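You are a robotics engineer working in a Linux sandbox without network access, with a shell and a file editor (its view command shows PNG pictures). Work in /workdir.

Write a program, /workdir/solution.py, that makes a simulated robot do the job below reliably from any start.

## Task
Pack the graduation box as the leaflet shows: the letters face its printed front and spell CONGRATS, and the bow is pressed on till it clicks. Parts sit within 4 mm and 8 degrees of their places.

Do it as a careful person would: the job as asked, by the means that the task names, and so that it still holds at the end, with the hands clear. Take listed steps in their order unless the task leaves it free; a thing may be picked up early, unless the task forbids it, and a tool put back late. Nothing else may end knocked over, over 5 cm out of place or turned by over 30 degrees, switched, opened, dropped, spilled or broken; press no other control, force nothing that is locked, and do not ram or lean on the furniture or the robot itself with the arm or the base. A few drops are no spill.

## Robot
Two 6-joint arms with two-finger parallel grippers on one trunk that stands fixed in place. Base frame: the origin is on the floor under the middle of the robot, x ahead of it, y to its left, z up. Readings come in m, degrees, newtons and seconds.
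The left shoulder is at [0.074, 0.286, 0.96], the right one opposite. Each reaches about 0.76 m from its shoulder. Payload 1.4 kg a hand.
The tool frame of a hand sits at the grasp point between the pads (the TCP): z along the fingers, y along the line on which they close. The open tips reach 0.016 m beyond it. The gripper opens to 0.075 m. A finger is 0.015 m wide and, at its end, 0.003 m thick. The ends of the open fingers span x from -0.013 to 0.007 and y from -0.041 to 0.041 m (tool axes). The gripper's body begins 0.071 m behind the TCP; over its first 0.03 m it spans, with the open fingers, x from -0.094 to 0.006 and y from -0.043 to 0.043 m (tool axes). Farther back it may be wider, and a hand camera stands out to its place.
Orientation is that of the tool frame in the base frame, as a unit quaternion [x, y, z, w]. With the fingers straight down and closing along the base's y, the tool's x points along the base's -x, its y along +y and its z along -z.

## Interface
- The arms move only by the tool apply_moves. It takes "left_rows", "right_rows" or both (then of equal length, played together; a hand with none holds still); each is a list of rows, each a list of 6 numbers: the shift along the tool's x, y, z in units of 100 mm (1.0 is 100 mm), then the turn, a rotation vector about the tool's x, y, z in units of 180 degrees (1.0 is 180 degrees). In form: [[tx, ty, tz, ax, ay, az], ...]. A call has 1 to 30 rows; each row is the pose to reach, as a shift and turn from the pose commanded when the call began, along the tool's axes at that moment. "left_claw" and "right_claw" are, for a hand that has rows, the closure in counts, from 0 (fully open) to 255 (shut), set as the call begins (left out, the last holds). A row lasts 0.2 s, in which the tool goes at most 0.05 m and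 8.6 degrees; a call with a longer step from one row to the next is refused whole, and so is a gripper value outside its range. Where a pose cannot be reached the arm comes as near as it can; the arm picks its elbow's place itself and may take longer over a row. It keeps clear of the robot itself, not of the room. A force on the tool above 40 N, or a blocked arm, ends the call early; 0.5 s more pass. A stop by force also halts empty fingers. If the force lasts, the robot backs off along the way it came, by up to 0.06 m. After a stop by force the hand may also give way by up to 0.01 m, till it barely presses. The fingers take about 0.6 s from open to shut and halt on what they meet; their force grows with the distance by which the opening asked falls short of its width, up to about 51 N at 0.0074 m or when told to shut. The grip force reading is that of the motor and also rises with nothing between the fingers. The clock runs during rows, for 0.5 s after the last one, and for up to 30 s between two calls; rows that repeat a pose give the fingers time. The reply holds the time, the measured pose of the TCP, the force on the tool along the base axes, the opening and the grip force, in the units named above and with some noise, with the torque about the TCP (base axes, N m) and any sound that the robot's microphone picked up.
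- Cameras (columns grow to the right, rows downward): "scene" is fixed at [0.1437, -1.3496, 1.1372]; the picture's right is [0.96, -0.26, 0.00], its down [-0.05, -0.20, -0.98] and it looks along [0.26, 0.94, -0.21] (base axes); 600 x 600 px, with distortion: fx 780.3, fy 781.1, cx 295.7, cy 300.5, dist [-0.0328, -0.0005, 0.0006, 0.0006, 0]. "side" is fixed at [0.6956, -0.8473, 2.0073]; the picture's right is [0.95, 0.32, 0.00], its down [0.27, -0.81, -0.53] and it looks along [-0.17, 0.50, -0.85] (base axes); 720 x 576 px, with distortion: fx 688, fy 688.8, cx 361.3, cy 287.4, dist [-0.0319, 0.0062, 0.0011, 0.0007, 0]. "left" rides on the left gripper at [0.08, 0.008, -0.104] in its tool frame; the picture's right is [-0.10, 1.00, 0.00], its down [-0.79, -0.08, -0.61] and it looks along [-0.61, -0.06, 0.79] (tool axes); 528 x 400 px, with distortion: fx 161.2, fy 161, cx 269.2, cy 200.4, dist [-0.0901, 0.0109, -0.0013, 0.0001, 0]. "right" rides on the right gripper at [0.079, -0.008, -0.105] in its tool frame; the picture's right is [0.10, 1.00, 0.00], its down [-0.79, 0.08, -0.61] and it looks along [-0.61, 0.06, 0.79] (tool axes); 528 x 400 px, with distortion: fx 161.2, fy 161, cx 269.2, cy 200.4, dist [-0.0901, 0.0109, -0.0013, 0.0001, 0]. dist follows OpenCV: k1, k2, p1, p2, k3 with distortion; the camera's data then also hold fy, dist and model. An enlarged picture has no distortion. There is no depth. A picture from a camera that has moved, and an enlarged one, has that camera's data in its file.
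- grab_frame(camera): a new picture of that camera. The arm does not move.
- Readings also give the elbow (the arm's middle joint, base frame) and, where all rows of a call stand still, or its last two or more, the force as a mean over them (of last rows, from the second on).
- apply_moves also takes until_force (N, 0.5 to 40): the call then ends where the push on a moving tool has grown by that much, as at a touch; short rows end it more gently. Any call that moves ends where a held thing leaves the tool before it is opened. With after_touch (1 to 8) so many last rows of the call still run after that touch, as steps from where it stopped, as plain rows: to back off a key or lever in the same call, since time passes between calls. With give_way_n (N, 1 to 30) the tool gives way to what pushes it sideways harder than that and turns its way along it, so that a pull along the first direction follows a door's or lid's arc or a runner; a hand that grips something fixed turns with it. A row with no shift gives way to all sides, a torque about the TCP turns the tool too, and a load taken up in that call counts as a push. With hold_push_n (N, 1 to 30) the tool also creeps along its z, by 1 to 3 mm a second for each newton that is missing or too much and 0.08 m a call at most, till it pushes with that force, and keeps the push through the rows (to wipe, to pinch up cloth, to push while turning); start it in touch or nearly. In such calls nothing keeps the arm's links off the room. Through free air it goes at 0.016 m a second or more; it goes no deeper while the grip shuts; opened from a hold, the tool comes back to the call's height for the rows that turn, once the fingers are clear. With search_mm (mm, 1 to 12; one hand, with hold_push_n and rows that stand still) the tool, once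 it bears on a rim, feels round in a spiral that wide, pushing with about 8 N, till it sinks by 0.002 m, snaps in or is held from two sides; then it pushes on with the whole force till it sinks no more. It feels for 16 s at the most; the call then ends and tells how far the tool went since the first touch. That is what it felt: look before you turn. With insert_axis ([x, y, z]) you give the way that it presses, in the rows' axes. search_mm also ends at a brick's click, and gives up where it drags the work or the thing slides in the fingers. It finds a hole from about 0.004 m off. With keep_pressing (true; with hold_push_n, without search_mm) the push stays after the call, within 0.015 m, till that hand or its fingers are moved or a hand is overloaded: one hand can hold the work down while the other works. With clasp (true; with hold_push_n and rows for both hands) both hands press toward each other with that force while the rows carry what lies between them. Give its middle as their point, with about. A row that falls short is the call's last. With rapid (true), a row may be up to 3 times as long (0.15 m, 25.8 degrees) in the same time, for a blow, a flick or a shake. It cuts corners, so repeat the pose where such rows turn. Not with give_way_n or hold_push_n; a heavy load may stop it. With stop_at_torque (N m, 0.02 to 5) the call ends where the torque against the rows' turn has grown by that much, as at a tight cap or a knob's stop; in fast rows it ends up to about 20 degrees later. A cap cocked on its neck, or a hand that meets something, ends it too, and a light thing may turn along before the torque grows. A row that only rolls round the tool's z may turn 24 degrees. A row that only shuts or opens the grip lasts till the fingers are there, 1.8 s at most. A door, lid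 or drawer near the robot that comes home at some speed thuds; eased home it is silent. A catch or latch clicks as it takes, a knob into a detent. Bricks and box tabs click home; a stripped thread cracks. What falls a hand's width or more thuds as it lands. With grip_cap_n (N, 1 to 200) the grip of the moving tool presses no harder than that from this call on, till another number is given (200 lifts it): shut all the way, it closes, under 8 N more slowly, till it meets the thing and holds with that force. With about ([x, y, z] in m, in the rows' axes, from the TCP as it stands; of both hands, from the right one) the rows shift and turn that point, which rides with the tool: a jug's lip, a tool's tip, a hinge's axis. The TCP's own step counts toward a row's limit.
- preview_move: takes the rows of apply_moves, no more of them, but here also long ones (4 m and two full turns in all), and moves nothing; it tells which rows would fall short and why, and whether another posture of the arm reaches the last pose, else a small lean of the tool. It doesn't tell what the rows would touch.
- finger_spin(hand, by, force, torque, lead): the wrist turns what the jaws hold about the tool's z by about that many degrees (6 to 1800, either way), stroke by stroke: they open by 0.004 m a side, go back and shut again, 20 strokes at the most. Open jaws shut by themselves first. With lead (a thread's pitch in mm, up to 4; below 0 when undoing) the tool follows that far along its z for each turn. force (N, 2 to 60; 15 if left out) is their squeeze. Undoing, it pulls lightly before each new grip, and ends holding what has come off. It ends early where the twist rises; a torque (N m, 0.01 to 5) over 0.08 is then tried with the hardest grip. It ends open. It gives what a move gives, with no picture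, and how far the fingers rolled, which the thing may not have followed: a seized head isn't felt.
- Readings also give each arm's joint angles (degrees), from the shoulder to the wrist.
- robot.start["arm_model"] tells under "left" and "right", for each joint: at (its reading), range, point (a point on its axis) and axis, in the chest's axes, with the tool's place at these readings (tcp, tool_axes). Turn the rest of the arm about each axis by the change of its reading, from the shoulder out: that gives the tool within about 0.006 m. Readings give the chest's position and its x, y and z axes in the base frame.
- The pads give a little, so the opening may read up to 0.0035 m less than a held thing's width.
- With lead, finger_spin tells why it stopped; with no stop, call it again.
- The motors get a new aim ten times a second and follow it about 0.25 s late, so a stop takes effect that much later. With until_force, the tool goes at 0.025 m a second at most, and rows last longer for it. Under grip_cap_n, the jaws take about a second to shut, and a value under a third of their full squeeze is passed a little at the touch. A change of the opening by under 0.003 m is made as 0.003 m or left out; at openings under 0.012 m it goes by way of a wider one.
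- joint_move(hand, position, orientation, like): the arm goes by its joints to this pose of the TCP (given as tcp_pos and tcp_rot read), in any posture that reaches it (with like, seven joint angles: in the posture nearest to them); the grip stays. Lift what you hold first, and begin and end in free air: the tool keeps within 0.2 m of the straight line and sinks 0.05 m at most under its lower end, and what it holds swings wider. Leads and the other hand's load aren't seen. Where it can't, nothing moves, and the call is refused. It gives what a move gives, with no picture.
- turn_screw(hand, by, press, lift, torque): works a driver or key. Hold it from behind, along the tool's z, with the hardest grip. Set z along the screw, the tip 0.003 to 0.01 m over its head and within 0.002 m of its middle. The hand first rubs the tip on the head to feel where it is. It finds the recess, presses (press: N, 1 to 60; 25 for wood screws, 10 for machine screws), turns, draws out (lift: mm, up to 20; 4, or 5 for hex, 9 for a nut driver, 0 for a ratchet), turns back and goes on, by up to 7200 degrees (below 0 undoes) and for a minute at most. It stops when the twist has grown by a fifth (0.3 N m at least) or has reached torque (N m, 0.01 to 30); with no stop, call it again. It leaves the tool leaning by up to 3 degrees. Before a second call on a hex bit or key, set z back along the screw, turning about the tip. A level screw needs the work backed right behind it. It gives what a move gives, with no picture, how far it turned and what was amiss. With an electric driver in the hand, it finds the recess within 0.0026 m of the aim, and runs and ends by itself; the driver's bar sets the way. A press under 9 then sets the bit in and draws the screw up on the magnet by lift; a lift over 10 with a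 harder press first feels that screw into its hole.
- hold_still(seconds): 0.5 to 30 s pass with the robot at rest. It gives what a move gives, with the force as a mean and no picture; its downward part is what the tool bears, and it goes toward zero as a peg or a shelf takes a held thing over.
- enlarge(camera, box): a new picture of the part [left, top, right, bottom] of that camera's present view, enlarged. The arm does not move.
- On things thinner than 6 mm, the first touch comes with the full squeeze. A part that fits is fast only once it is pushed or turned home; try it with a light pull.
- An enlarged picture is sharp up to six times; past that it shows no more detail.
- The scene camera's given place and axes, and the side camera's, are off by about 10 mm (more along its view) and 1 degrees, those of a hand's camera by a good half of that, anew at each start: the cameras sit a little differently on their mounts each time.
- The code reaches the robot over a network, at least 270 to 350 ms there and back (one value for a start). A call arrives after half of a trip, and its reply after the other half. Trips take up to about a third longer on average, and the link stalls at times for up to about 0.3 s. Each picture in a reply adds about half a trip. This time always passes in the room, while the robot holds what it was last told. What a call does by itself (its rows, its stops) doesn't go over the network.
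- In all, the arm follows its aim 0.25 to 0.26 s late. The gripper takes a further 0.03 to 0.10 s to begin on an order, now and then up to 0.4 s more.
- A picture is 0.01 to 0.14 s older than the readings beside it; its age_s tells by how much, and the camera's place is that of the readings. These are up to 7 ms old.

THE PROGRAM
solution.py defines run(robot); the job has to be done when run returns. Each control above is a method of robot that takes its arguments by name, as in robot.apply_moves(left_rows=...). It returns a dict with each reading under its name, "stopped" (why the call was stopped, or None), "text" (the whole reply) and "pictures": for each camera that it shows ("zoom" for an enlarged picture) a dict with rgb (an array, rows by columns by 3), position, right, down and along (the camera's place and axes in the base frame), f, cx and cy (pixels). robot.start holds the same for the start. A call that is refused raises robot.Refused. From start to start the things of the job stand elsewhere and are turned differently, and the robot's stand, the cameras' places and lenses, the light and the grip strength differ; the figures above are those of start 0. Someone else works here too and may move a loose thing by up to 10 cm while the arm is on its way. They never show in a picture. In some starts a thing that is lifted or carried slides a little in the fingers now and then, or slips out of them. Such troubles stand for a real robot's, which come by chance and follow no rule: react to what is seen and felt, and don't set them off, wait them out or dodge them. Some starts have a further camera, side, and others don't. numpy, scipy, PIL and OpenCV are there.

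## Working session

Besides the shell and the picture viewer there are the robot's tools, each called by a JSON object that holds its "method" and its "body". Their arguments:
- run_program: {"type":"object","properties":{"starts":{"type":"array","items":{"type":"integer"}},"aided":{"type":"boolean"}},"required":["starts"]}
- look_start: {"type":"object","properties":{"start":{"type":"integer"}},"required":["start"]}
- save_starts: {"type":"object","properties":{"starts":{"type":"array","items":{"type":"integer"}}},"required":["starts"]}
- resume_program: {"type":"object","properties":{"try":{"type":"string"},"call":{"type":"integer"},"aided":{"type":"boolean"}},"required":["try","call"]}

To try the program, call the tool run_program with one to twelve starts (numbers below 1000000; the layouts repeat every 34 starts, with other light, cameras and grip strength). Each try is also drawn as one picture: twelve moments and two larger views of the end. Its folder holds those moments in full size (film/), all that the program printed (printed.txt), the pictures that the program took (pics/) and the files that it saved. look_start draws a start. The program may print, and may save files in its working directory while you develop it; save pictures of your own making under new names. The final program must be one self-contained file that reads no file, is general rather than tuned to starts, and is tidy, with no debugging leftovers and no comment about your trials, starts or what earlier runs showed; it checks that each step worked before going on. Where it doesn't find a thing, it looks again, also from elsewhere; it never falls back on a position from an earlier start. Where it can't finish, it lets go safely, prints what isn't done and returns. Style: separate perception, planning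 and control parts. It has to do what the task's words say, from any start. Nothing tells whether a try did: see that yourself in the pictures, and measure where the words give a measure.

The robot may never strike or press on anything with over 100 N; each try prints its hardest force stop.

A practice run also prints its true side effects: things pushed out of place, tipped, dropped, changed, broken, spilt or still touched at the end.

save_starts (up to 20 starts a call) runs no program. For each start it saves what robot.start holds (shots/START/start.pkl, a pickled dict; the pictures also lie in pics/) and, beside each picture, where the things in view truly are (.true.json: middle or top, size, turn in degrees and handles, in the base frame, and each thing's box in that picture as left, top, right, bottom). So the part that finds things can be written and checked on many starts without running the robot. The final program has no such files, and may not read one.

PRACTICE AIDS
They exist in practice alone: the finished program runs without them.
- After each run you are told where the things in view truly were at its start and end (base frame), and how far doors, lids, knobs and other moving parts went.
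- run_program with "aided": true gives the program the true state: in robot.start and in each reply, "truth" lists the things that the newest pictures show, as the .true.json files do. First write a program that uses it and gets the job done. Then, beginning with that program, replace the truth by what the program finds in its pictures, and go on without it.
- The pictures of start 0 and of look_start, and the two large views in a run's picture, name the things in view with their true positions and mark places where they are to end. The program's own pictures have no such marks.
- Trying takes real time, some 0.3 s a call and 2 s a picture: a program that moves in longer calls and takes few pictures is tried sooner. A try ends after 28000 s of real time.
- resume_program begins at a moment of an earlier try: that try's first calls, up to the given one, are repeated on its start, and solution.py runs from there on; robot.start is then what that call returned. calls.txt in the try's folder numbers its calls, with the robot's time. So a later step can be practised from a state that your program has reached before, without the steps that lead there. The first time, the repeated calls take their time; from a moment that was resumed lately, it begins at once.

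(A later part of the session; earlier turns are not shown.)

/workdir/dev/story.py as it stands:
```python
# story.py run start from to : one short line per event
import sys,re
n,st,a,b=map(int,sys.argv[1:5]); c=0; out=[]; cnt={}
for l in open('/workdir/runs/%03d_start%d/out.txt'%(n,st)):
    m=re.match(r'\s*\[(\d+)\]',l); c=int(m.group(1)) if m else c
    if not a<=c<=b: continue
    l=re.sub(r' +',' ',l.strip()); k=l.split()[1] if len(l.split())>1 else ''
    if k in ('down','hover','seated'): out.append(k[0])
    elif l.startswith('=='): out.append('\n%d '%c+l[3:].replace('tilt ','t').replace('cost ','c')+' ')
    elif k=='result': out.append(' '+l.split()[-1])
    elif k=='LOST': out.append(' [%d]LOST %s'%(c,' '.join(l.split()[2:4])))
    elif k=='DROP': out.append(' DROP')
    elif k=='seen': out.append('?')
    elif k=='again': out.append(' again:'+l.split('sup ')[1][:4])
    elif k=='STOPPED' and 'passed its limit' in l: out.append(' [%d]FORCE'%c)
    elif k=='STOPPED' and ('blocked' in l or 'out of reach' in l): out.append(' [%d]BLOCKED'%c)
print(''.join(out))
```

{"method": "run_program", "body": {"starts": [86,39,51,41], "aided": true}}

```text
start 86: the program ran to its end; ended at 1813 s after 1027 calls; force stops 0; side effects: none; picture: runs/071_start86/film.png
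truly, at the start (base frame, m): graduation gift box middle [0.517, -0.081, 0.746], turned 107.0 degrees; card insert middle [0.599, -0.416, 0.751], turned -119.0 degrees; chocolate bite cake middle [0.328, 0.026, 0.754], turned 110.0 degrees; lemon bite cake middle [0.206, 0.325, 0.754], turned 26.0 degrees; red velvet bite cake middle [0.297, 0.13, 0.754], turned -116.0 degrees; lemon bite cake middle [0.301, 0.322, 0.754], turned 17.0 degrees; lemon bite cake middle [0.245, 0.026, 0.754], turned -156.0 degrees; red velvet bite cake middle [0.431, 0.488, 0.754], turned -79.0 degrees; lemon bite cake middle [0.305, 0.218, 0.754], turned 92.0 degrees; chocolate bite cake middle [0.222, 0.205, 0.754], turned -78.0 degrees; red letter pick middle [0.324, -0.378, 0.765], turned -88.0 degrees; orange letter pick middle [0.378, -0.426, 0.765], turned -88.0 degrees; yellow letter pick middle [0.32, -0.279, 0.765], turned -88.0 degrees; green letter pick middle [0.374, -0.326, 0.765], turned -88.0 degrees; teal letter pick middle [0.326, -0.428, 0.765], turned -88.0 degrees; blue letter pick middle [0.372, -0.276, 0.765], turned -88.0 degrees
truly, at the end (base frame, m): graduation gift box middle [0.517, -0.081, 0.746], turned 107.0 degrees; card insert middle [0.517, -0.081, 0.755], turned -73.0 degrees; chocolate bite cake middle [0.511, -0.177, 0.758], turned 71.0 degrees; lemon bite cake middle [0.539, -0.042, 0.758], turned -51.0 degrees; red velvet bite cake middle [0.558, -0.1, 0.758], turned 174.0 degrees; lemon bite cake middle [0.459, -0.005, 0.758], turned -52.0 degrees; lemon bite cake middle [0.493, -0.118, 0.758], turned 130.0 degrees; red velvet bite cake middle [0.476, -0.061, 0.758], turned -141.0 degrees; lemon bite cake middle [0.573, -0.157, 0.758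], turned 25.0 degrees; chocolate bite cake middle [0.521, 0.014, 0.758], turned -141.0 degrees; red letter pick middle [0.511, -0.177, 0.783], turned -72.0 degrees; orange letter pick middle [0.493, -0.118, 0.783], turned -74.0 degrees; yellow letter pick middle [0.477, -0.061, 0.783], turned -73.0 degrees; green letter pick middle [0.461, -0.006, 0.783], turned -71.0 degrees; teal letter pick middle [0.575, -0.157, 0.783], turned -73.0 degrees; blue letter pick middle [0.558, -0.1, 0.783], turned -73.0 degrees
[1022] snap']; DONE

start 39: the program ran to its end; ended at 1499 s after 826 calls; force stops 0; side effects: grad letter c is still touched; picture: runs/071_start39/film.png
truly, at the start (base frame, m): graduation gift box middle [0.631, 0.033, 0.746], turned -80.0 degrees; card insert middle [0.727, -0.306, 0.751], turned 148.0 degrees; chocolate bite cake middle [0.518, 0.574, 0.754], turned 174.0 degrees; lemon bite cake middle [0.535, 0.501, 0.754], turned -172.0 degrees; red velvet bite cake middle [0.456, 0.189, 0.754], turned -104.0 degrees; lemon bite cake middle [0.572, 0.288, 0.754], turned 79.0 degrees; lemon bite cake middle [0.477, 0.371, 0.754], turned 154.0 degrees; red velvet bite cake middle [0.642, 0.275, 0.754], turned -83.0 degrees; lemon bite cake middle [0.483, 0.274, 0.754], turned -76.0 degrees; chocolate bite cake middle [0.74, 0.236, 0.754], turned -148.0 degrees; red letter pick middle [0.476, -0.249, 0.766], turned -95.0 degrees; orange letter pick middle [0.525, -0.305, 0.766], turned -95.0 degrees; yellow letter pick middle [0.485, -0.149, 0.766], turned -95.0 degrees; green letter pick middle [0.533, -0.203, 0.766], turned -95.0 degrees; teal letter pick middle [0.471, -0.3, 0.766], turned -95.0 degrees; blue letter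 pick middle [0.537, -0.152, 0.766], turned -95.0 degrees
truly, at the end (base frame, m): graduation gift box middle [0.514, 0.065, 0.746], turned -104.0 degrees; card insert middle [0.514, 0.065, 0.755], turned -104.0 degrees; chocolate bite cake middle [0.57, 0.146, 0.758], turned 157.0 degrees; lemon bite cake middle [0.526, -0.033, 0.758], turned 131.0 degrees; red velvet bite cake middle [0.539, 0.029, 0.758], turned -81.0 degrees; lemon bite cake middle [0.475, 0.045, 0.758], turned 53.0 degrees; lemon bite cake middle [0.502, 0.161, 0.758], turned 158.0 degrees; red velvet bite cake middle [0.49, 0.103, 0.758], turned -81.0 degrees; lemon bite cake middle [0.554, 0.087, 0.758], turned -82.0 degrees; chocolate bite cake middle [0.46, -0.014, 0.758], turned 144.0 degrees; red letter pick middle [0.308, 0.475, 0.974], turned 120.0 degrees; orange letter pick middle [0.525, -0.305, 0.766], turned -95.0 degrees; yellow letter pick middle [0.485, -0.149, 0.766], turned -95.0 degrees; green letter pick middle [0.533, -0.203, 0.766], turned -95.0 degrees; teal letter pick middle [0.471, -0.3, 0.766], turned -95.0 degrees; blue letter pick middle [0.537, -0.152, 0.766], turned -95.0 degrees
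[629] lost pick C; [787] lost lemon cake; TROUBLE the lemon cake was not found again

start 51: the program ran to its end; ended at 1952 s after 1126 calls; force stops 0; side effects: none; picture: runs/071_start51/film.png
truly, at the start (base frame, m): graduation gift box middle [0.606, 0.0, 0.745], turned -78.0 degrees; card insert middle [0.67, -0.336, 0.75], turned -82.0 degrees; chocolate bite cake middle [0.421, 0.213, 0.752], turned -79.0 degrees; lemon bite cake middle [0.413, 0.357, 0.752], turned -120.0 degrees; red velvet bite cake middle [0.529, 0.298, 0.752], turned 166.0 degrees; lemon bite cake middle [0.734, 0.064, 0.752], turned 4.0 degrees; lemon bite cake middle [0.395, 0.456, 0.752], turned -94.0 degrees; red velvet bite cake middle [0.499, 0.18, 0.752], turned -145.0 degrees; lemon bite cake middle [0.41, 0.142, 0.752], turned -155.0 degrees; chocolate bite cake middle [0.485, 0.514, 0.752], turned 112.0 degrees; red letter pick middle [0.495, -0.308, 0.764], turned -67.0 degrees; orange letter pick middle [0.561, -0.333, 0.764], turned -67.0 degrees; yellow letter pick middle [0.457, -0.218, 0.764], turned -67.0 degrees; green letter pick middle [0.523, -0.243, 0.764], turned -67.0 degrees; teal letter pick middle [0.515, -0.353, 0.764], turned -67.0 degrees; blue letter pick middle [0.503, -0.198, 0.764], turned -67.0 degrees
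truly, at the end (base frame, m): graduation gift box middle [0.498, 0.0, 0.745], turned -80.0 degrees; card insert middle [0.498, 0.0, 0.754], turned -80.0 degrees; chocolate bite cake middle [0.513, 0.093, 0.756], turned -101.0 degrees; lemon bite cake middle [0.45, 0.08, 0.756], turned -146.0 degrees; red velvet bite cake middle [0.533, -0.023, 0.756], turned 124.0 degrees; lemon bite cake middle [0.472, -0.033, 0.756], turned 28.0 degrees; lemon bite cake middle [0.543, -0.082, 0.756], turned -158.0 degrees; red velvet bite cake middle [0.461, 0.024, 0.756], turned -104.0 degrees; lemon bite cake middle [0.524, 0.036, 0.756], turned -117.0 degrees; chocolate bite cake middle [0.48, -0.091, 0.756], turned 35.0 degrees; red letter pick middle [0.515, 0.092, 0.782], turned -79.0 degrees; orange letter pick middle [0.525, 0.035, 0.782], turned -80.0 degrees; yellow letter pick middle [0.533, -0.022, 0.782], turned -80.0 degrees; green letter pick middle [0.544, -0.083, 0.782], turned -80.0 degrees; teal letter pick middle [0.451, 0.081, 0.782], turned -80.0 degrees; blue letter pick middle [0.462, 0.025, 0.782], turned -79.0 degrees
[958] lost lid; [966] lost lid; [1121] snap']; DONE

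start 41: the program ran to its end; ended at 1778 s after 1071 calls; force stops 0; side effects: none; picture: runs/071_start41/film.png
truly, at the start (base frame, m): graduation gift box middle [0.636, -0.09, 0.744], turned 93.0 degrees; card insert middle [0.586, -0.448, 0.749], turned 79.0 degrees; chocolate bite cake middle [0.469, 0.032, 0.751], turned -59.0 degrees; lemon bite cake middle [0.398, 0.441, 0.751], turned -97.0 degrees; red velvet bite cake middle [0.371, 0.184, 0.751], turned -73.0 degrees; lemon bite cake middle [0.465, 0.123, 0.751], turned -55.0 degrees; lemon bite cake middle [0.372, -0.002, 0.751], turned 12.0 degrees; red velvet bite cake middle [0.37, 0.338, 0.751], turned 83.0 degrees; lemon bite cake middle [0.443, 0.245, 0.751], turned -69.0 degrees; chocolate bite cake middle [0.442, 0.354, 0.751], turned -180.0 degrees; red letter pick middle [0.396, -0.321, 0.763], turned -87.0 degrees; orange letter pick middle [0.45, -0.368, 0.763], turned -87.0 degrees; yellow letter pick middle [0.39, -0.222, 0.763], turned -87.0 degrees; green letter pick middle [0.445, -0.269, 0.763], turned -87.0 degrees; teal letter pick middle [0.398, -0.371, 0.763], turned -87.0 degrees; blue letter pick middle [0.442, -0.219, 0.763], turned -87.0 degrees
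truly, at the end (base frame, m): graduation gift box middle [0.501, -0.033, 0.744], turned 116.0 degrees; card insert middle [0.501, -0.032, 0.753], turned 116.0 degrees; chocolate bite cake middle [0.511, -0.127, 0.755], turned -56.0 degrees; lemon bite cake middle [0.57, -0.098, 0.755], turned -161.0 degrees; red velvet bite cake middle [0.545, -0.044, 0.755], turned -53.0 degrees; lemon bite cake middle [0.432, 0.033, 0.755], turned -42.0 degrees; lemon bite cake middle [0.485, -0.073, 0.755], turned 3.0 degrees; red velvet bite cake middle [0.458, -0.019, 0.755], turned 47.0 degrees; lemon bite cake middle [0.517, 0.009, 0.755], turned -131.0 degrees; chocolate bite cake middle [0.489, 0.063, 0.755], turned 125.0 degrees; red letter pick middle [0.512, -0.125, 0.781], turned -64.0 degrees; orange letter pick middle [0.484, -0.074, 0.781], turned -65.0 degrees; yellow letter pick middle [0.459, -0.02, 0.781], turned -65.0 degrees; green letter pick middle [0.433, 0.033, 0.781], turned -65.0 degrees; teal letter pick middle [0.571, -0.096, 0.781], turned -63.0 degrees; blue letter pick middle [0.545, -0.045, 0.781], turned -64.0 degrees
[811] lost red velvet cake; [1014] the held thing left th; [1015] lost bow; [1066] snap']; DONE
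```

```bash
cd /workdir; ls; wc -l src/*; cd dev; python story.py 71 39 540 830 | cut -c1-220 | tail -150
```

```text
__pycache__
build.sh
dev
keep
pics
runs
shots
solution.py
src
src_bak_063
src_bak_066
start0
   164 src/10_geometry.py
   136 src/20_robot.py
   432 src/25_shapes.py
   338 src/30_vision.py
   107 src/40_calibration.py
   296 src/45_survey.py
    63 src/50_planning.py
   391 src/55_moves.py
   173 src/60_control.py
   285 src/65_hand.py
   254 src/70_job.py
    10 src/90_run.py
  2649 total
dhshshhhshss [629]LOST pick C again:1.00? again:0.95
641 pick C left t109 c20.5 lean 88 hand 27 -> table lean 90 dhs False
664 pick C left t83 c16.8 lean 89 hand 16 -> table lean 90 dhs False
688 pick C left t78 c16.0 lean 91 hand 16 -> table lean 90 dhs False
712 pick C left t42 c21.8 lean 90 hand 48 -> lemon cake lean 0 dhhshhhhh [787]LOST lemon cake again:1.00?????
```

```bash
cd /workdir; cat src/10_geometry.py src/20_robot.py src/25_shapes.py
```

```text
"""Packs the graduation cake box: insert, cakes, letter picks, lid and bow."""
import contextlib
import itertools
from dataclasses import dataclass, replace

import cv2
import numpy as np
from scipy.optimize import least_squares, linear_sum_assignment
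from scipy.spatial import ConvexHull
from scipy.spatial.transform import Rotation

MM = 0.001
DEG = np.pi / 180
X, Y, Z = range(3)


class Trouble(Exception):
    """A step did not work as planned."""


class Stopped(Trouble):
    """The robot has ended a move early."""


class Lost(Trouble):
    """A thing is not where it was thought to be."""

    def __init__(self, thing):
        super().__init__(f"the {thing.name} is not where it was")
        self.thing = thing


class Unseen(Lost):
    """A picture does not show a thing where it was thought to be."""


# ======================================================================================
# Geometry. Poses are 4 x 4 matrices, or stacks of them.
# ======================================================================================

def turn(axis, angle):
    angle = np.asarray(angle, float)
    pose = np.zeros(angle.shape + (4, 4)) + np.eye(4)
    i, j = (axis + 1) % 3, (axis + 2) % 3
    pose[..., i, i] = pose[..., j, j] = np.cos(angle)
    pose[..., j, i], pose[..., i, j] = np.sin(angle), -np.sin(angle)
    return pose


def shift(x=0.0, y=0.0, z=0.0):
    offset = np.stack(np.broadcast_arrays(x, y, z), -1)
    pose = np.zeros(offset.shape[:-1] + (4, 4)) + np.eye(4)
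    pose[..., :3, 3] = offset
    return pose


def upright(x, y, z, yaw=0.0):
    return shift(x, y, z) @ turn(Z, yaw)


def inverse(pose):
    return np.linalg.inv(pose)


def screw(twist):
    """The pose of a shift (first three numbers) and a rotation vector (last three)."""
    twist = np.asarray(twist, float)
    pose = shift(twist[..., 0], twist[..., 1], twist[..., 2])
    pose[..., :3, :3] = Rotation.from_rotvec(twist[..., 3:]).as_matrix()
    return pose


def unscrew(pose):
    return np.concatenate([pose[..., :3, 3], Rotation.from_matrix(pose[..., :3, :3]).as_rotvec()], -1)


def carry(pose, points):
    """Points of a frame, given in the frame that the pose refers to."""
    points = np.asarray(points, float)
    if points.ndim == 1:
        return pose[..., :3, :3] @ points + pose[..., :3, 3]
    return points @ np.swapaxes(pose[..., :3, :3], -1, -2) + pose[..., None, :3, 3]


def origin(pose):
    return pose[..., :3, 3]


def heading(pose):
    return np.arctan2(pose[..., 1, 0] - pose[..., 0, 1], pose[..., 0, 0] + pose[..., 1, 1])


def lean(pose):
    return np.arccos(np.clip(pose[..., 2, 2], -1, 1))


def has_fallen(pose):
    return lean(pose) > 40 * DEG


def alike(pose, other):
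    """The pose, turned half round if that makes it face more like the other."""
    return pose @ turn(Z, np.pi * round((heading(other) - heading(pose)) / np.pi))


def wrap(angle, period=2 * np.pi):
    return (angle + period / 2) % period - period / 2


def length(vectors):
    return np.linalg.norm(vectors, axis=-1)


def unit_length(vectors):
    return vectors / length(vectors)[..., None]


def apart(a, b):
    """Horizontal distance of two poses."""
    return length(origin(a)[..., :2] - origin(b)[..., :2])


def ramp(value, low, high):
    return np.clip((value - low) / (high - low), 0, 1)


def rectangle(half_x, half_y, z, per_side=1):
    corners = np.array([[1, 1], [-1, 1], [-1, -1], [1, -1], [1, 1]]) * [half_x, half_y]
    flat = np.concatenate([np.linspace(a, b, per_side, endpoint=False) for a, b in zip(corners, corners[1:])])
    return np.c_[flat, np.full(len(flat), z)]


def circle(radius, z, x=0.0, y=0.0, count=24):
    angle = np.arange(count) * 2 * np.pi / count
    return np.c_[x + radius * np.cos(angle), y + radius * np.sin(angle), np.full(count, z)]


def lattice(*axes):
    """All combinations of the given values, one to a row."""
    return np.stack(np.meshgrid(*axes, indexing="ij"), -1).reshape(-1, len(axes))


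def attitudes(spins):
    """Turns that point the z axis all round the sphere, each with these spins about it."""
    return np.array([turn(Z, yaw) @ turn(X, tilt) @ turn(Z, spin) for tilt in np.arange(0, 181, 30) * DEG for spin in spins
                     for yaw in np.linspace(0, 2 * np.pi, 1 + int(13.5 * np.sin(tilt)), endpoint=False)])


def part_above(solid, heights):
    """The part of a convex solid that lies above a plane, given the heights of its corners over that plane."""
    above, below = lattice(np.flatnonzero(heights > 0), np.flatnonzero(heights <= 0)).T
    shares = heights[above] / (heights[above] - heights[below])
    return np.r_[solid[heights > 0], solid[above] + shares[:, None] * (solid[below] - solid[above])]


def planes_of(solid):
    return np.unique(np.round(ConvexHull(solid).equations, 6), axis=0)


def pierce(planes, start, ends, margin=1.5 * MM):
    """Whether each line from the start to an end passes through the convex solid with these planes."""
    slope = (ends - start) @ planes[:, :3].T + 1e-12
    crossing = (margin - planes[:, :3] @ start - planes[:, 3]) / slope
    return np.where(slope < 0, crossing, 0).max(1, initial=0) < np.where(slope > 0, crossing, 1).min(1, initial=1)


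# ======================================================================================
# The robot's model
# ======================================================================================

JOINT_LOW = np.array([-140, -70, 24, -83, 8, -112]) * DEG
JOINT_HIGH = np.array([140, 112, 165, 85, 172, 112]) * DEG
UPPER_ARM, FOREARM, FOREARM_OFFSET, WRIST_LINK = 0.264, 0.245, 0.06, 0.074
SHOULDER_OUT = 0.02
FLANGE_TO_TCP = np.array([0.044, 0.0, 0.1663])
FULL_GAP, NEAREST, FARTHEST = 0.075, 0.23, 0.83
PAD, TIP = np.array([[-2.5, 0, 9.5], [6, 0, 16]]) * MM
CAMERA, CAMERA_RADIUS = np.array([0.09, 0, -0.12]), 0.016

# Sections of a finger in the tool frame (mm): z, x of its back, x of its front, inner y, outer y.
FINGER = np.array([[16, 6, -5, 0, 2.8], [14, 6, -7.3, 0, 3.2], [8, 6, -12.5, 0, 4.25], [0, 6, -19.5, 0.1, 5.7],
                   [-10, 6, -28.4, 0.8, 7.35], [-25, 6.4, -41.5, 1.7, 13.3], [-42, 6.4, -59.2, 2.9, 20.6]]) * MM


def finger_solids(gap):
    """Both fingers as convex pieces."""
    solids = []
    for side in (1, -1):
        sections = [lattice([back, front], side * (gap / 2 + np.array([inner, outer])), [z])
                    for z, back, front, inner, outer in FINGER]
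        solids += [np.r_[a, b] for a, b in zip(sections, sections[1:])]
    return solids


def hand_balls(gap):
    """The fingers without their very tips, the gripper's body and the camera, as centres and radii."""
    fingers = [lattice(np.linspace(back, front, 3), np.array([-1, 1]) * (gap / 2 + outer), [z])
               for z, back, front, _, outer in FINGER[2:]]
    centres = np.concatenate(fingers + [lattice([0.006, -0.044, -0.094], [-0.043, 0, 0.043], [-0.065, -0.1]),
                                        CAMERA + lattice([0], [-0.008, 0.008], [0])])
    return centres, np.r_[np.zeros(len(centres) - 2), CAMERA_RADIUS, CAMERA_RADIUS]


def tool_pose(point, azimuth, tilt):
    """The hand with level jaws and its fingers swung from straight down towards the azimuth."""
    point = np.asarray(point, float)
    return upright(point[..., 0], point[..., 1], point[..., 2], azimuth) @ turn(Y, np.pi - np.asarray(tilt))


def gravity_load(joints):
    """Torque of the arm's own weight on the shoulder and the elbow."""
    forearm = joints[..., 1] + joints[..., 2]
    elbow = 1.48 * np.sin(forearm + joints[..., 3]) + 4.76 * np.sin(forearm) - 1.34 * np.cos(forearm)
    return np.stack([elbow + 8.0 * np.sin(joints[..., 1]), elbow], -1)


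class Kinematics:
    """One arm: its nominal chain, which the readings follow, and the errors found by calibration."""

    MOST_DRIFT = 0.15
    PLAY_WIDTH = np.array([0.25, 3, 3, 1.5, 0.7, 0.7]) * DEG
    BACKLASH = np.array([0.18, 0.22, 0.06, 0.08, 0.18, 0.08]) * DEG

    def __init__(self, side, chest):
        self.sign = 1 if side == "right" else -1
        self.base = np.asarray(chest) + [0.06, -0.3 * self.sign, 0.0]
        self.offsets = np.zeros(6)
        self.flex = np.zeros(2)
        self.drift = np.zeros(6)
        self.backlash = self.BACKLASH
        self.stance = np.eye(4)
        self.mount = np.eye(4)
        self.camera_in_hand = np.eye(4)

    def forward(self, joints):
        q = np.moveaxis(np.asarray(joints), -1, 0)
        return (shift(*self.base) @ turn(Z, self.sign * q[0]) @ shift(SHOULDER_OUT) @ turn(Y, q[1])
                @ shift(z=UPPER_ARM) @ turn(Y, q[2]) @ shift(-FOREARM_OFFSET, 0, FOREARM) @ turn(Y, q[3])
                @ shift(z=WRIST_LINK) @ turn(X, self.sign * (q[4] - np.pi / 2)) @ turn(Z, self.sign * q[5])
                @ shift(*FLANGE_TO_TCP))

    def backward(self, pose):
        wrist = carry(pose, -FLANGE_TO_TCP) - self.base
        azimuth = np.arctan2(wrist[..., 1], wrist[..., 0])
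        local = turn(Z, -azimuth) @ pose
        pitch = np.arctan2(local[..., 0, 2], local[..., 2, 2]) % (2 * np.pi)
        swing = -np.arcsin(np.clip(local[..., 1, 2], -1, 1))
        roll = np.arctan2(local[..., 1, 0], local[..., 1, 1])
        out = length(wrist[..., :2]) - SHOULDER_OUT - WRIST_LINK * np.sin(pitch)
        up = wrist[..., 2] - WRIST_LINK * np.cos(pitch)
        lower = np.hypot(FOREARM_OFFSET, FOREARM)
        bend = np.arccos(np.clip((out ** 2 + up ** 2 - UPPER_ARM ** 2 - lower ** 2) / (2 * UPPER_ARM * lower), -1, 1))
        shoulder = np.arctan2(out, up) - np.arctan2(lower * np.sin(bend), UPPER_ARM + lower * np.cos(bend))
        elbow = bend + np.arctan2(FOREARM_OFFSET, FOREARM)
        return np.stack([self.sign * azimuth, shoulder, elbow, pitch - shoulder - elbow,
                         np.pi / 2 + self.sign * swing, self.sign * roll], -1)

    def play(self, lag):
        """How far the links trail the motors, for the lag of the motors behind their commands."""
        return -self.backlash * np.tanh(lag / self.PLAY_WIDTH)

    def error(self, joints):
        """True minus read joint angles: offsets, sag, and a drift of the hand that the joints make up to a limit."""
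        small, pose = 1e-4, self.forward(joints)
        pose[..., :3, :3] = Rotation.from_rotvec(small * self.drift[3:]).as_matrix() @ pose[..., :3, :3]
        pose[..., :3, 3] += small * self.drift[:3]
        drift = wrap(self.backward(pose) - joints) / small
        error = self.offsets + drift / np.maximum(1, np.abs(drift).max(-1, keepdims=True) / self.MOST_DRIFT)
        error[..., 1:3] += self.flex * gravity_load(joints)
        return error

    def camera(self, joints):
        return self.stance @ self.forward(joints + self.error(joints)) @ self.mount

    def hand(self, joints):
        """Where the fingers truly are at these joint angles."""
        return self.camera(joints) @ inverse(self.camera_in_hand)

    def joints(self, hand, rounds=8):
        """The joint angles that put the fingers there; outside the limits if it is out of reach."""
        true = self.backward(inverse(self.stance) @ hand @ (self.camera_in_hand @ inverse(self.mount)))
        joints = true - self.offsets
        for _ in range(rounds):
            joints = true - self.error(np.clip(joints, JOINT_LOW, JOINT_HIGH))
        joints[..., 2] = np.where(true[..., 2] < JOINT_LOW[2] - 3 * DEG, true[..., 2], joints[..., 2])
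        return joints

    def margin(self, hand):
        """Angle to the nearest joint limit; negative out of reach."""
        joints = self.joints(hand, 2)
        return np.minimum(joints - JOINT_LOW, JOINT_HIGH - joints).min(-1)

    def azimuth(self, point):
        return np.arctan2(point[..., 1] - self.base[1], point[..., 0] - self.base[0])

    def jacobian(self, joints, point):
        """Motion of a point of the hand, and turn of the hand, for each joint (base axes)."""
        step = 1e-4
        here, there = self.hand(joints), self.hand(joints + step * np.eye(6))
        return np.c_[carry(there, point) - carry(here, point), unscrew(there @ inverse(here))[:, 3:]].T / step


# ======================================================================================
# The parts. Sizes are in mm for the full-size kit; all of them follow one measured scale.
# A part's frame stands on its foot, with x along its long side. The box is printed on -y.
# ======================================================================================

# As the leaflet shows them: the back row, then the front row, each from the left.
SLOTS = [(x, y) for y in (33.76, -33.76) for x in (-92.4, -30.8, 30.8, 92.4)]
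FLAVOURS = ["chocolate", "lemon", "red velvet", "lemon", "lemon", "red velvet", "lemon", "chocolate"]
LETTERS = "CONGRATS"
CRUMBS = {"chocolate": (0.2, 0.16, 0.14), "lemon": (0.93, 0.65, 0.3), "red velvet": (0.45, 0.16, 0.17)}
LETTER_HUES = np.array([358, 26, 50, 114, 178, 219, 268, 336]) * DEG


def total(rgb):
    return rgb.sum(-1) + 0.05


def saturation(rgb):
    return (rgb.max(-1) - rgb.min(-1)) / total(rgb)


def hue(rgb):
    return np.arctan2(np.sqrt(3) * (rgb[..., 1] - rgb[..., 2]), 2 * rgb[..., 0] - rgb[..., 1] - rgb[..., 2])


def vivid(rgb):
    """Strong colours, and weaker ones that are no shade of wood."""
    cool = np.maximum(rgb[..., 2] - rgb[..., 1], rgb[..., 1] - rgb[..., 0]) / total(rgb)
    weak = ramp(saturation(rgb), 0.07, 0.13) * ramp(cool, 0.02, 0.06)
    return np.maximum(ramp(saturation(rgb), 0.3, 0.42), weak) * ramp(total(rgb), 0.4, 0.7)


COLOURS = {
    "navy": lambda c: ramp((c[..., 2] - c[..., 0]) / total(c), 0.06, 0.16),
    "gold": lambda c: ramp((np.minimum(c[..., 0], 1.3 * c[..., 1]) - c[..., 2]) / total(c), 0.06, 0.18),
    "filled box": lambda c: np.max([COLOURS["navy"](c), COLOURS["gold"](c), ramp(total(c), 0.7, 0.45)], 0),
    "not table": lambda c: np.maximum(ramp((c[..., 0] - c[..., 2]) / total(c), 0.04, 0.12), ramp(total(c), 1.7, 1.2)),
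    "table": lambda c: ramp(total(c), 1.8, 2.3) * ramp(saturation(c), 0.08, 0.04),
    "crumb": lambda c: -0.8 * np.log(c[..., 2] + 0.04),
    "blue": lambda c: c[..., 2],
    "dark": lambda c: -np.log(total(c)),
    "ink": lambda c: -0.7 * np.log(c[..., 0] + 0.05),
    "red share": lambda c: c[..., 0] / total(c),
    "vivid": vivid,
    "any": lambda c: 2.5 * np.log(c + 0.06),
    "ribbon": lambda c: 6 * (np.minimum(c[..., 0], 1.3 * c[..., 1]) - c[..., 2]).clip(0) / total(c),
    "finger": lambda c: ramp(total(c) / 3, 0.65, 0.45) * ramp(saturation(c), 0.2, 0.1),
}


def block(half_x, half_y, low, high, per_side=1):
    return np.r_[rectangle(half_x, half_y, low, per_side), rectangle(half_x, half_y, high, per_side)]


def lathe(*profile):
    return np.concatenate([circle(radius, z) for radius, z in profile])


@dataclass
class Grip:
    """How a part is held: at spots (x, y, azimuth of the hand, cost), with the fingertips above a floor.

    A delicate part is squashed by a set amount only, since a capped force is passed at the touch.
    """

    spots: list
    height: float
    floor: float
< truncated lines 371-440 >
...pose):
        """The pose that a match of its pattern stands for."""
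        return pose

    def settle(self, views, pose, reach):
        """A first guess that is near enough for the fit of the edges."""
        return pose


class Fingers(Shape):
    is_hand = True

    def contour(self, view, pose):
        points, normals = silhouette(view, pose, finger_solids(view.gap))
        tips = points[:, 2] > -0.04
        return [(points[tips], normals[tips], "finger")]


class Box(Shape):
    colour = plan_colour = "navy"
    plan_height, least_support = 12, 0.62
    FLOOR, LEDGE = 3.7, 6
    symmetry, grip = 1, Grip(lattice([-131.6, 131.6], [-30, 0, 30], [-90 * DEG, 90 * DEG], [0]), 16, 8, 3, 14)
    COLUMNS = [(0, 0, 139, 79.3, 0, FLOOR), (131.6, 0, 1.5, 73.5, 0, 23.6), (-131.6, 0, 1.5, 73.5, 0, 23.6),
               (0, 72, 133, 1.5, 0, 23.6), (0, -72, 133, 1.5, 0, 23.6)]

    def build(self):
        return [block(139, 79.3, 0, 3.7, 6), np.r_[block(133.1, 73.5, 3.7, 19.6, 6), rectangle(131.1, 71.5, 23.6, 6)]]

    def opaque(self):
        return [block(half_x, half_y, 0, top) + [x, y, 0] for x, y, half_x, half_y, _, top in self.COLUMNS[1:]]

    def pattern(self, x, y):
        edge = np.maximum(np.abs(x) - 133, np.abs(y) - 73)
        return (edge > -14) & (edge < -2), (edge > 14) & (edge < 26)

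    def fill(self):
        """With the insert in it, only a thin dark rim of its own colour is left to see and to hold."""
        self.colour, self.grip = "filled box", replace(self.grip, height=21, floor=18, slack=7)

    def veil(self):
        """Through the lid its colour is washed out, and glare may hide parts of it."""
        self.colour, self.least_support, self.usable_support = "dark", 0.2, 0.9

    def print_seen(self, views, pose):
        """How plainly the lettering shows on the wall at -y."""
        band = lattice(np.arange(-120, 121, 2), [-73.5], [9, 11, 13, 15])
        views = [view for view in views if self.faces(view, pose, band[len(band) // 2], [0, -1, 0]) > 0.3]
        lettered, blank = band[np.abs(band[:, 0]) < 60], band[np.abs(band[:, 0]) > 90]
        return [contrast([view], "red share", lettered * self.unit, blank * self.unit, pose) for view in views]

    def faces(self, view, pose, point, normal):
        ray = carry(inverse(pose), origin(view.pose)) - point * self.unit
        return ray @ normal / length(ray)


class Insert(Shape):
    colour = plan_colour = "gold"
    plan_height, least_support, snug, blind_tilt = 12, 0.58, True, 36 * DEG
    grip = Grip([(0, 0, 0, 0), (0, 0, 90 * DEG, 0)], 26, 16, 19, 14, slack=14)
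    COLUMNS = [(0, 0, 129, 69.45, 0, 12.7), (0, 0, 13.5, 5.6, 0, 34)]

    def build(self):
        legs = [np.r_[lattice([-129, 129], [side * 69.45, side * 67], [10.4]), lattice([-124.3, 124.3], [side * 65.1], [0])]
                for side in (1, -1)]
        return [block(129, 69.45, 10.4, 12.7, 6), block(13.5, 5.6, 12.7, 34)] + legs

    def hides(self, camera, points):
        rays = points - camera
        crossings = (camera + rays * (11.5 * self.unit - camera[2]) / rays[:, 2:])[:, None, :2] / self.unit
        through_hole = (length(crossings - SLOTS).min(1) < 17) & (unit_length(rays)[:, 2] < -0.3)
        return super().hides(camera, points) & ~through_hole

    def pattern(self, x, y):
        hole = np.min([np.hypot(x - a, y - b) for a, b in SLOTS], 0)
        edge = np.maximum(np.abs(x) - 129, np.abs(y) - 69.45)
        return (edge < -3) & (hole > 25), (hole < 16) | (edge > 6) & (edge < 14)

    def contour(self, view, pose):
        inward = -np.tile(circle(1, 0, count=16), (len(SLOTS), 1))
        rims = (np.repeat(np.c_[SLOTS, np.full(len(SLOTS), 12.7)], 16, 0) - 22 * inward) * self.unit
        rays = unit_length(carry(inverse(pose), origin(view.pose)) - rims)
        rims[np.sum(rays * inward, 1) > 0, 2] = 10.4 * self.unit
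        normals, steep = picture_normals(view, pose, rims, np.cross(inward, [0, 0, 1]), inward), rays[:, 2] > 0.3
        return super().contour(view, pose) + [(rims[steep], normals[steep], self.colour)]


class Cake(Shape):
    colour, plan_colour = "crumb", "not table"
    plan_height, plan_yaws, least_score, least_support = 30, [0.0], 0.25, 0.35
    COLUMNS = [(0, 0, 0, 0, 22.5, 31), (0, 0, 0, 0, 18, 37), (0, 0, 0, 0, 11, 40)]
    # It is held best by its flat sides, where the lines of icing end.
    symmetry, grip = 24, Grip([(0, 0, 0, 0), (-5, 0, 0, 3), (-9, 0, 0, 6)], 24, 15, 43.7, 200, squash=1, turn_costs=(0, 5, 5))
    patch = 21, 29
    most_lean, is_springy = 6 * DEG, True
    LEAST_ICING, HOLE_FLOOR, HOLE_DEPTH = 0.15, 20, 20
    DOME = np.array([[21.7, 20.5], [22.4, 23.8], [22.1, 29.6], [17.1, 36.9], [9, 39]])
    SPOKE, SPOKE_RADIUS = np.array([[6.1, 39.8], [12.2, 38.7], [17.3, 36.3], [21.4, 30.8]]), 1.4

    def build(self):
        return [lathe(*self.DOME), lathe((19, 0), self.DOME[0])]

    def spokes(self, offset=0.0, radii=(9, 12, 15.5, 18.5)):
        """Points on the eight lines of icing, or that angle beside them."""
        profile = np.c_[radii, np.zeros(len(radii)), np.interp(radii, *self.SPOKE.T)]
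        return carry(turn(Z, np.arange(8) * np.pi / 4 + offset), profile).reshape(-1, 3) * self.unit

    def icing(self, views, poses):
        return contrast(views, "blue", self.spokes(), self.spokes(np.pi / 8), poses)

    def settle(self, views, pose, reach=12 * MM):
        return climb(lambda poses: self.icing(views, poses), pose, reach, 1.5 * MM, 22.5 * DEG, 7.5 * DEG)

    def contour(self, view, pose):
        radii = np.linspace(*self.SPOKE[[0, -1], 0], 8)
        points = self.spokes(radii=radii)
        along = unit_length(self.spokes(radii=radii + 0.1 * np.sign(radii.mean() - radii)) - points)
        camera = carry(inverse(pose), origin(view.pose))
        rays = unit_length(camera - points)
        facing = np.sum(unit_length(points - [0, 0, 12 * self.unit]) * rays, 1) > 0.45
        across, is_end = unit_length(np.cross(along, rays)), np.resize(np.isin(radii, radii[[0, -1]]), len(points))
        (dome, cup), from_above = self.solids, camera[2] > self.DOME[0, 1] * self.unit
        edges = [(*silhouette(view, pose, [dome], [] if from_above else [cup]), self.colour)]
        if unit_length(camera)[2] < 0.75:
            edges.append((*silhouette(view, pose, [cup], [dome] if from_above else []), "any"))
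        for side in (1, -1):
            rim = points + side * self.SPOKE_RADIUS * self.unit * across * np.where(is_end, 0.3, 1)[:, None]
            normals = np.where(is_end[:, None], picture_normals(view, pose, rim, across, along),
                               picture_normals(view, pose, rim, along, -side * across))
            edges.append((rim[facing], normals[facing], self.colour))
        return edges


class Bow(Shape):
    colour, plan_colour = "ribbon", "not table"
    plan_height, plan_yaws, least_score, least_support = 27, [0.0], 0.25, 0.4
    symmetry, grip = 24, Grip([(0, 0, 0, 0)], 20, 6, 47.2, 4)
    is_springy, patch = True, (21, 22)
    COLUMNS = [(0, 0, 0, 0, 24.5, 33)]
    LOOP = np.array([[2, 22], [14.3, 21.2], [19.9, 22.8], [23.8, 24.9], [24.9, 26.9], [23.1, 28.3], [18.7, 28.6], [12.9, 27.8]])
    LOOPS = turn(Z, np.arange(9) * 40 * DEG)

    def build(self):
        loop = np.r_[np.insert(self.LOOP, 1, -4, 1), np.insert(self.LOOP, 1, 4, 1)]
        return [lathe((16.8, 0), (16.8, 22)), *carry(self.LOOPS, loop), lathe((10, 22), (16, 31), (15, 33))]

    def contour(self, view, pose):
        return [(*silhouette(view, pose, self.solids[:-1], self.solids[-1:]), self.colour)]

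    def settle(self, views, pose, reach=12 * MM):
        tips = carry(self.LOOPS, lattice([20, 23], [-2.5, 2.5], [27])).reshape(-1, 3) * self.unit
        gaps = carry(self.LOOPS, [[21, 7.6, 26], [24, 8.7, 26], [28, -2, 26], [28, 2, 26]]).reshape(-1, 3) * self.unit
        return climb(lambda poses: contrast(views, self.colour, tips, gaps, poses), pose, reach, 1.5 * MM, 20 * DEG, 8 * DEG)


class Rack(Shape):
    plan_colour, plan_height, least_score = "vivid", 43, 0.45
    COLUMNS = [(0, 0, 102, 43, 0, 20)]
    HOLES, FLOOR = lattice([-76.5, -25.5, 25.5, 76.5], [-27.5, 27.5]), 5

    def build(self):
        return [block(102, 43, 0, 20)]

    def pattern(self, x, y):
        along, across = np.abs(np.abs(np.abs(x) - 51) - 25.5), np.abs(np.abs(y) - 27.5)
        return (along < 9) & (across < 4.5), (along > 20) & (along < 32) & (across < 8) | (np.abs(y) < 5) & (np.abs(x) < 90)


class BareRack(Rack):
    """The rack as it is known when picks are missing from it."""

    colour = plan_colour = "not table"
    plan_height = 12

    def pattern(self, x, y):
        edge = np.maximum(np.abs(x) - 102, np.abs(y) - 43)
        return (edge > -14) & (edge < -2), (edge > 14) & (edge < 26)


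class Pick(Shape):
    MIDDLE, STROKE = 38.5, 2.3
    HALF_WAY, wobble, pivot, steadiness = 26.5 / MIDDLE, 3 * DEG, MIDDLE, 0.3
    tolerance, blind_tilt = 1.4 * MM, 28 * DEG
    patch, finding_support, spins = (14.5, MIDDLE), 0.6, np.arange(0, 180, 45) * DEG
    jaw_axes = np.array([(x, 0, z) for x, z, _ in circle(1, 0) if abs(z) < 0.9] + [(0, 1, 0), (0, -1, 0)])
    grip, sure_support = Grip([(0, 0, 90 * DEG, 0)], MIDDLE, 0, 29, 12, slack=8, deeper=4), 0.9
    COLUMNS = [(0, 0, 14.5, 4, 0, 46), (0, 0, 9, 4, 0, 53)]
    # The discs with dark letters have the colours of the cakes and the insert, so their outline is not enough.
    DARK_LETTERS = {"O": circle(1, 0)[np.arange(-1, 24), :2] * [6, 8.1],
                    "N": np.concatenate([np.linspace(a, b, 9, endpoint=False) for a, b in
                                         itertools.pairwise(lattice([-5.45, 5.45], [-8.2, 8.2]))])}

    def __init__(self, scale, tint, letter):
        super().__init__(scale, tint)
        self.letter, self.colour = letter, tint

    def build(self):
        disc = lathe((13.5, -4), (14.5, -3), (14.5, 3), (13.5, 4))
        return [disc[:, [0, 2, 1]] + [0, 0, self.MIDDLE], lathe((0.8, 0), (2.1, 2), (2.1, 24))]

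    def rolled(self, pose):
        middle = shift(z=self.MIDDLE * self.unit)
        return pose @ middle @ turn(Y, np.arange(-14, 15, 4) * DEG) @ inverse(middle)

    def contour(self, view, pose):
        disc, stick = self.solids
        edges = [(*silhouette(view, pose, [disc]), self.colour), (*silhouette(view, pose, [stick], [disc]), "any")]
        ray = carry(inverse(pose), origin(view.pose)) - disc.mean(0)
        facing = unit_length(ray)[1]
        stroke = self.STROKE * self.unit * view.focal / length(ray)
        if self.letter in self.DARK_LETTERS and abs(facing) > 0.3 and stroke > 4.5:
            line = np.insert(self.DARK_LETTERS[self.letter], 1, -4.2, 1) + [0, 0, self.MIDDLE]
            line = carry(turn(Z, np.pi * (facing > 0)), line * self.unit)
            along = unit_length(np.diff(line, axis=0))
            for side in (1, -1):
                across = np.cross(along, [0, side, 0])
                rim = (line[1:] + line[:-1]) / 2 + across * self.STROKE / 2 * self.unit
                edges.append((rim, picture_normals(view, pose, rim, along, across), "ink"))
        return edges


class Lid(Shape):
    colour, plan_colour = "ribbon", "gold"
    plan_height = TOP = 78
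    HALF, snug, blind_tilt = (138, 78.4), True, 18 * DEG
    RIBBON, TAIL = 8, 20
    grip = Grip(lattice([0], [0], np.arange(0, 180, 10) * DEG, [0]), TOP + 9, TOP + 1, 21.2, 20, slack=12, weight=1.1)
    COLUMNS = [(0, 0, *HALF, 0, TOP), (0, 0, 0, 0, 10.6, TOP + 16)]

    def build(self):
        return [block(*self.HALF, 0, self.TOP, 6), lathe((10.6, self.TOP), (10.6, self.TOP + 16))]

    def opaque(self):
        return [block(self.RIBBON, self.HALF[1], self.TOP - 1, self.TOP)]

    def pattern(self, x, y):
        x, y = np.abs(x), np.abs(y)
        return (x < 5) & (y < 75), (x > 12) & (x < 24) & (y < 75) | (x < 8) & (y > 84) & (y < 96)

    def blindness(self, hands):
        """The ribbon shows best from its ends."""
        return super().blindness(hands) + 10 * hands[..., 1, 1] ** 4

    def entry(self, pose, depth, arm_base):
        """The near corner goes down first, outside the box, and is then drawn against it."""
        sides = np.sign(carry(inverse(pose), arm_base)[:2])
        slopes = 6 * sides / self.HALF
        tipped = turn(Y, slopes[0]) @ turn(X, -slopes[1])
        return [pose @ shift(*out * MM * sides, depth + up * MM) @ tipped for out, up in ((5, 12), (5, 2), (-4, 2), (-4, -4))]

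    def from_plan(self, views, pose):
        """Seen lengthways, the ribbon's tails look like more of its top, so the match may lie anywhere along it."""
        def points(heights, shares):
            half = np.r_[lattice([-4, 4], self.HALF[1:], heights), lattice([-4, 4], np.array(shares) * self.HALF[1], [self.TOP])]
            return np.r_[half, half * [1, -1, 1]] * self.unit

        marked = points([24, 32, 44, 64], [0.5, 0.8, 0.95])
        blank = np.r_[points([16, 8, -4], [1.06, 1.2, 1.5]), marked * [3.2, 1, 1]]
        x, y, yaw = lattice(np.arange(-12, 13, 2) * MM, np.arange(-90, 91, 3) * MM, np.arange(-10, 11, 2) * DEG).T
        poses, views = pose @ upright(x, y, 0, yaw), best_views(views, carry(pose, marked.mean(0)), 0.05, 2)
        return poses[np.argmax(contrast(views, "gold", marked, blank, poses))] if views else pose

    def contour(self, view, pose):
        width, across, camera = self.RIBBON, self.HALF[1], carry(inverse(pose), origin(view.pose))
        pieces = [(lattice([-width, width], [side * across], [self.TAIL, self.TOP]) * self.unit, Y, 0.25) for side in (1, -1)]
        pieces.append((rectangle(width, across, self.TOP) * self.unit, Z, 0.12))
        facing = [piece for piece, normal, least in pieces if abs(unit_length(camera - piece.mean(0))[normal]) > least]
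        points, normals = silhouette(view, pose, facing)
        clear = ~pierce(planes_of(self.solids[1]), camera, points)
        return [(points[clear], normals[clear], self.colour)]


class Stand(Shape):
    """The plate that carries the arms, and their shoulders, from the robot's chest."""

    COLUMNS = [(0, 0, 165, 413, 0, -97), (60, 300, 0, 0, 66, 90), (60, -300, 0, 0, 66, 90)]

    def build(self):
        return [block(160, 410, -140, -100)]


class Leaflet(Shape):
    """A card that leans back; it is known by the two pictures at its foot."""

    LEAN, berth, least_score = 35 * DEG, 30 * MM, 0.5
    COLUMNS = [(0, 100 + 0.35 * low, 222, 100 - 0.35 * low, 0, high)
               for low, high in itertools.pairwise([0, 15, 35, 60, 90, 130, 180, 270])]

    def pictures(self, views, poses):
        printed = np.r_[lattice(np.linspace(48, 154, 6), [0], [15, 34, 54, 73]), lattice([-130, -100, -70], [0], [32, 46])]
        blank = np.r_[lattice([-185, -168, -30, 20, 36, 167, 185], [0], [20, 45, 70]), lattice([-120, 50, 100, 150], [0], [-10, 3]),
                      lattice([110, 130, 150], [0], [85]), lattice([-130, -115], [0], [16])]
        return contrast(views, "not table", printed * self.unit, blank * self.unit, poses @ turn(X, -self.LEAN))
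```

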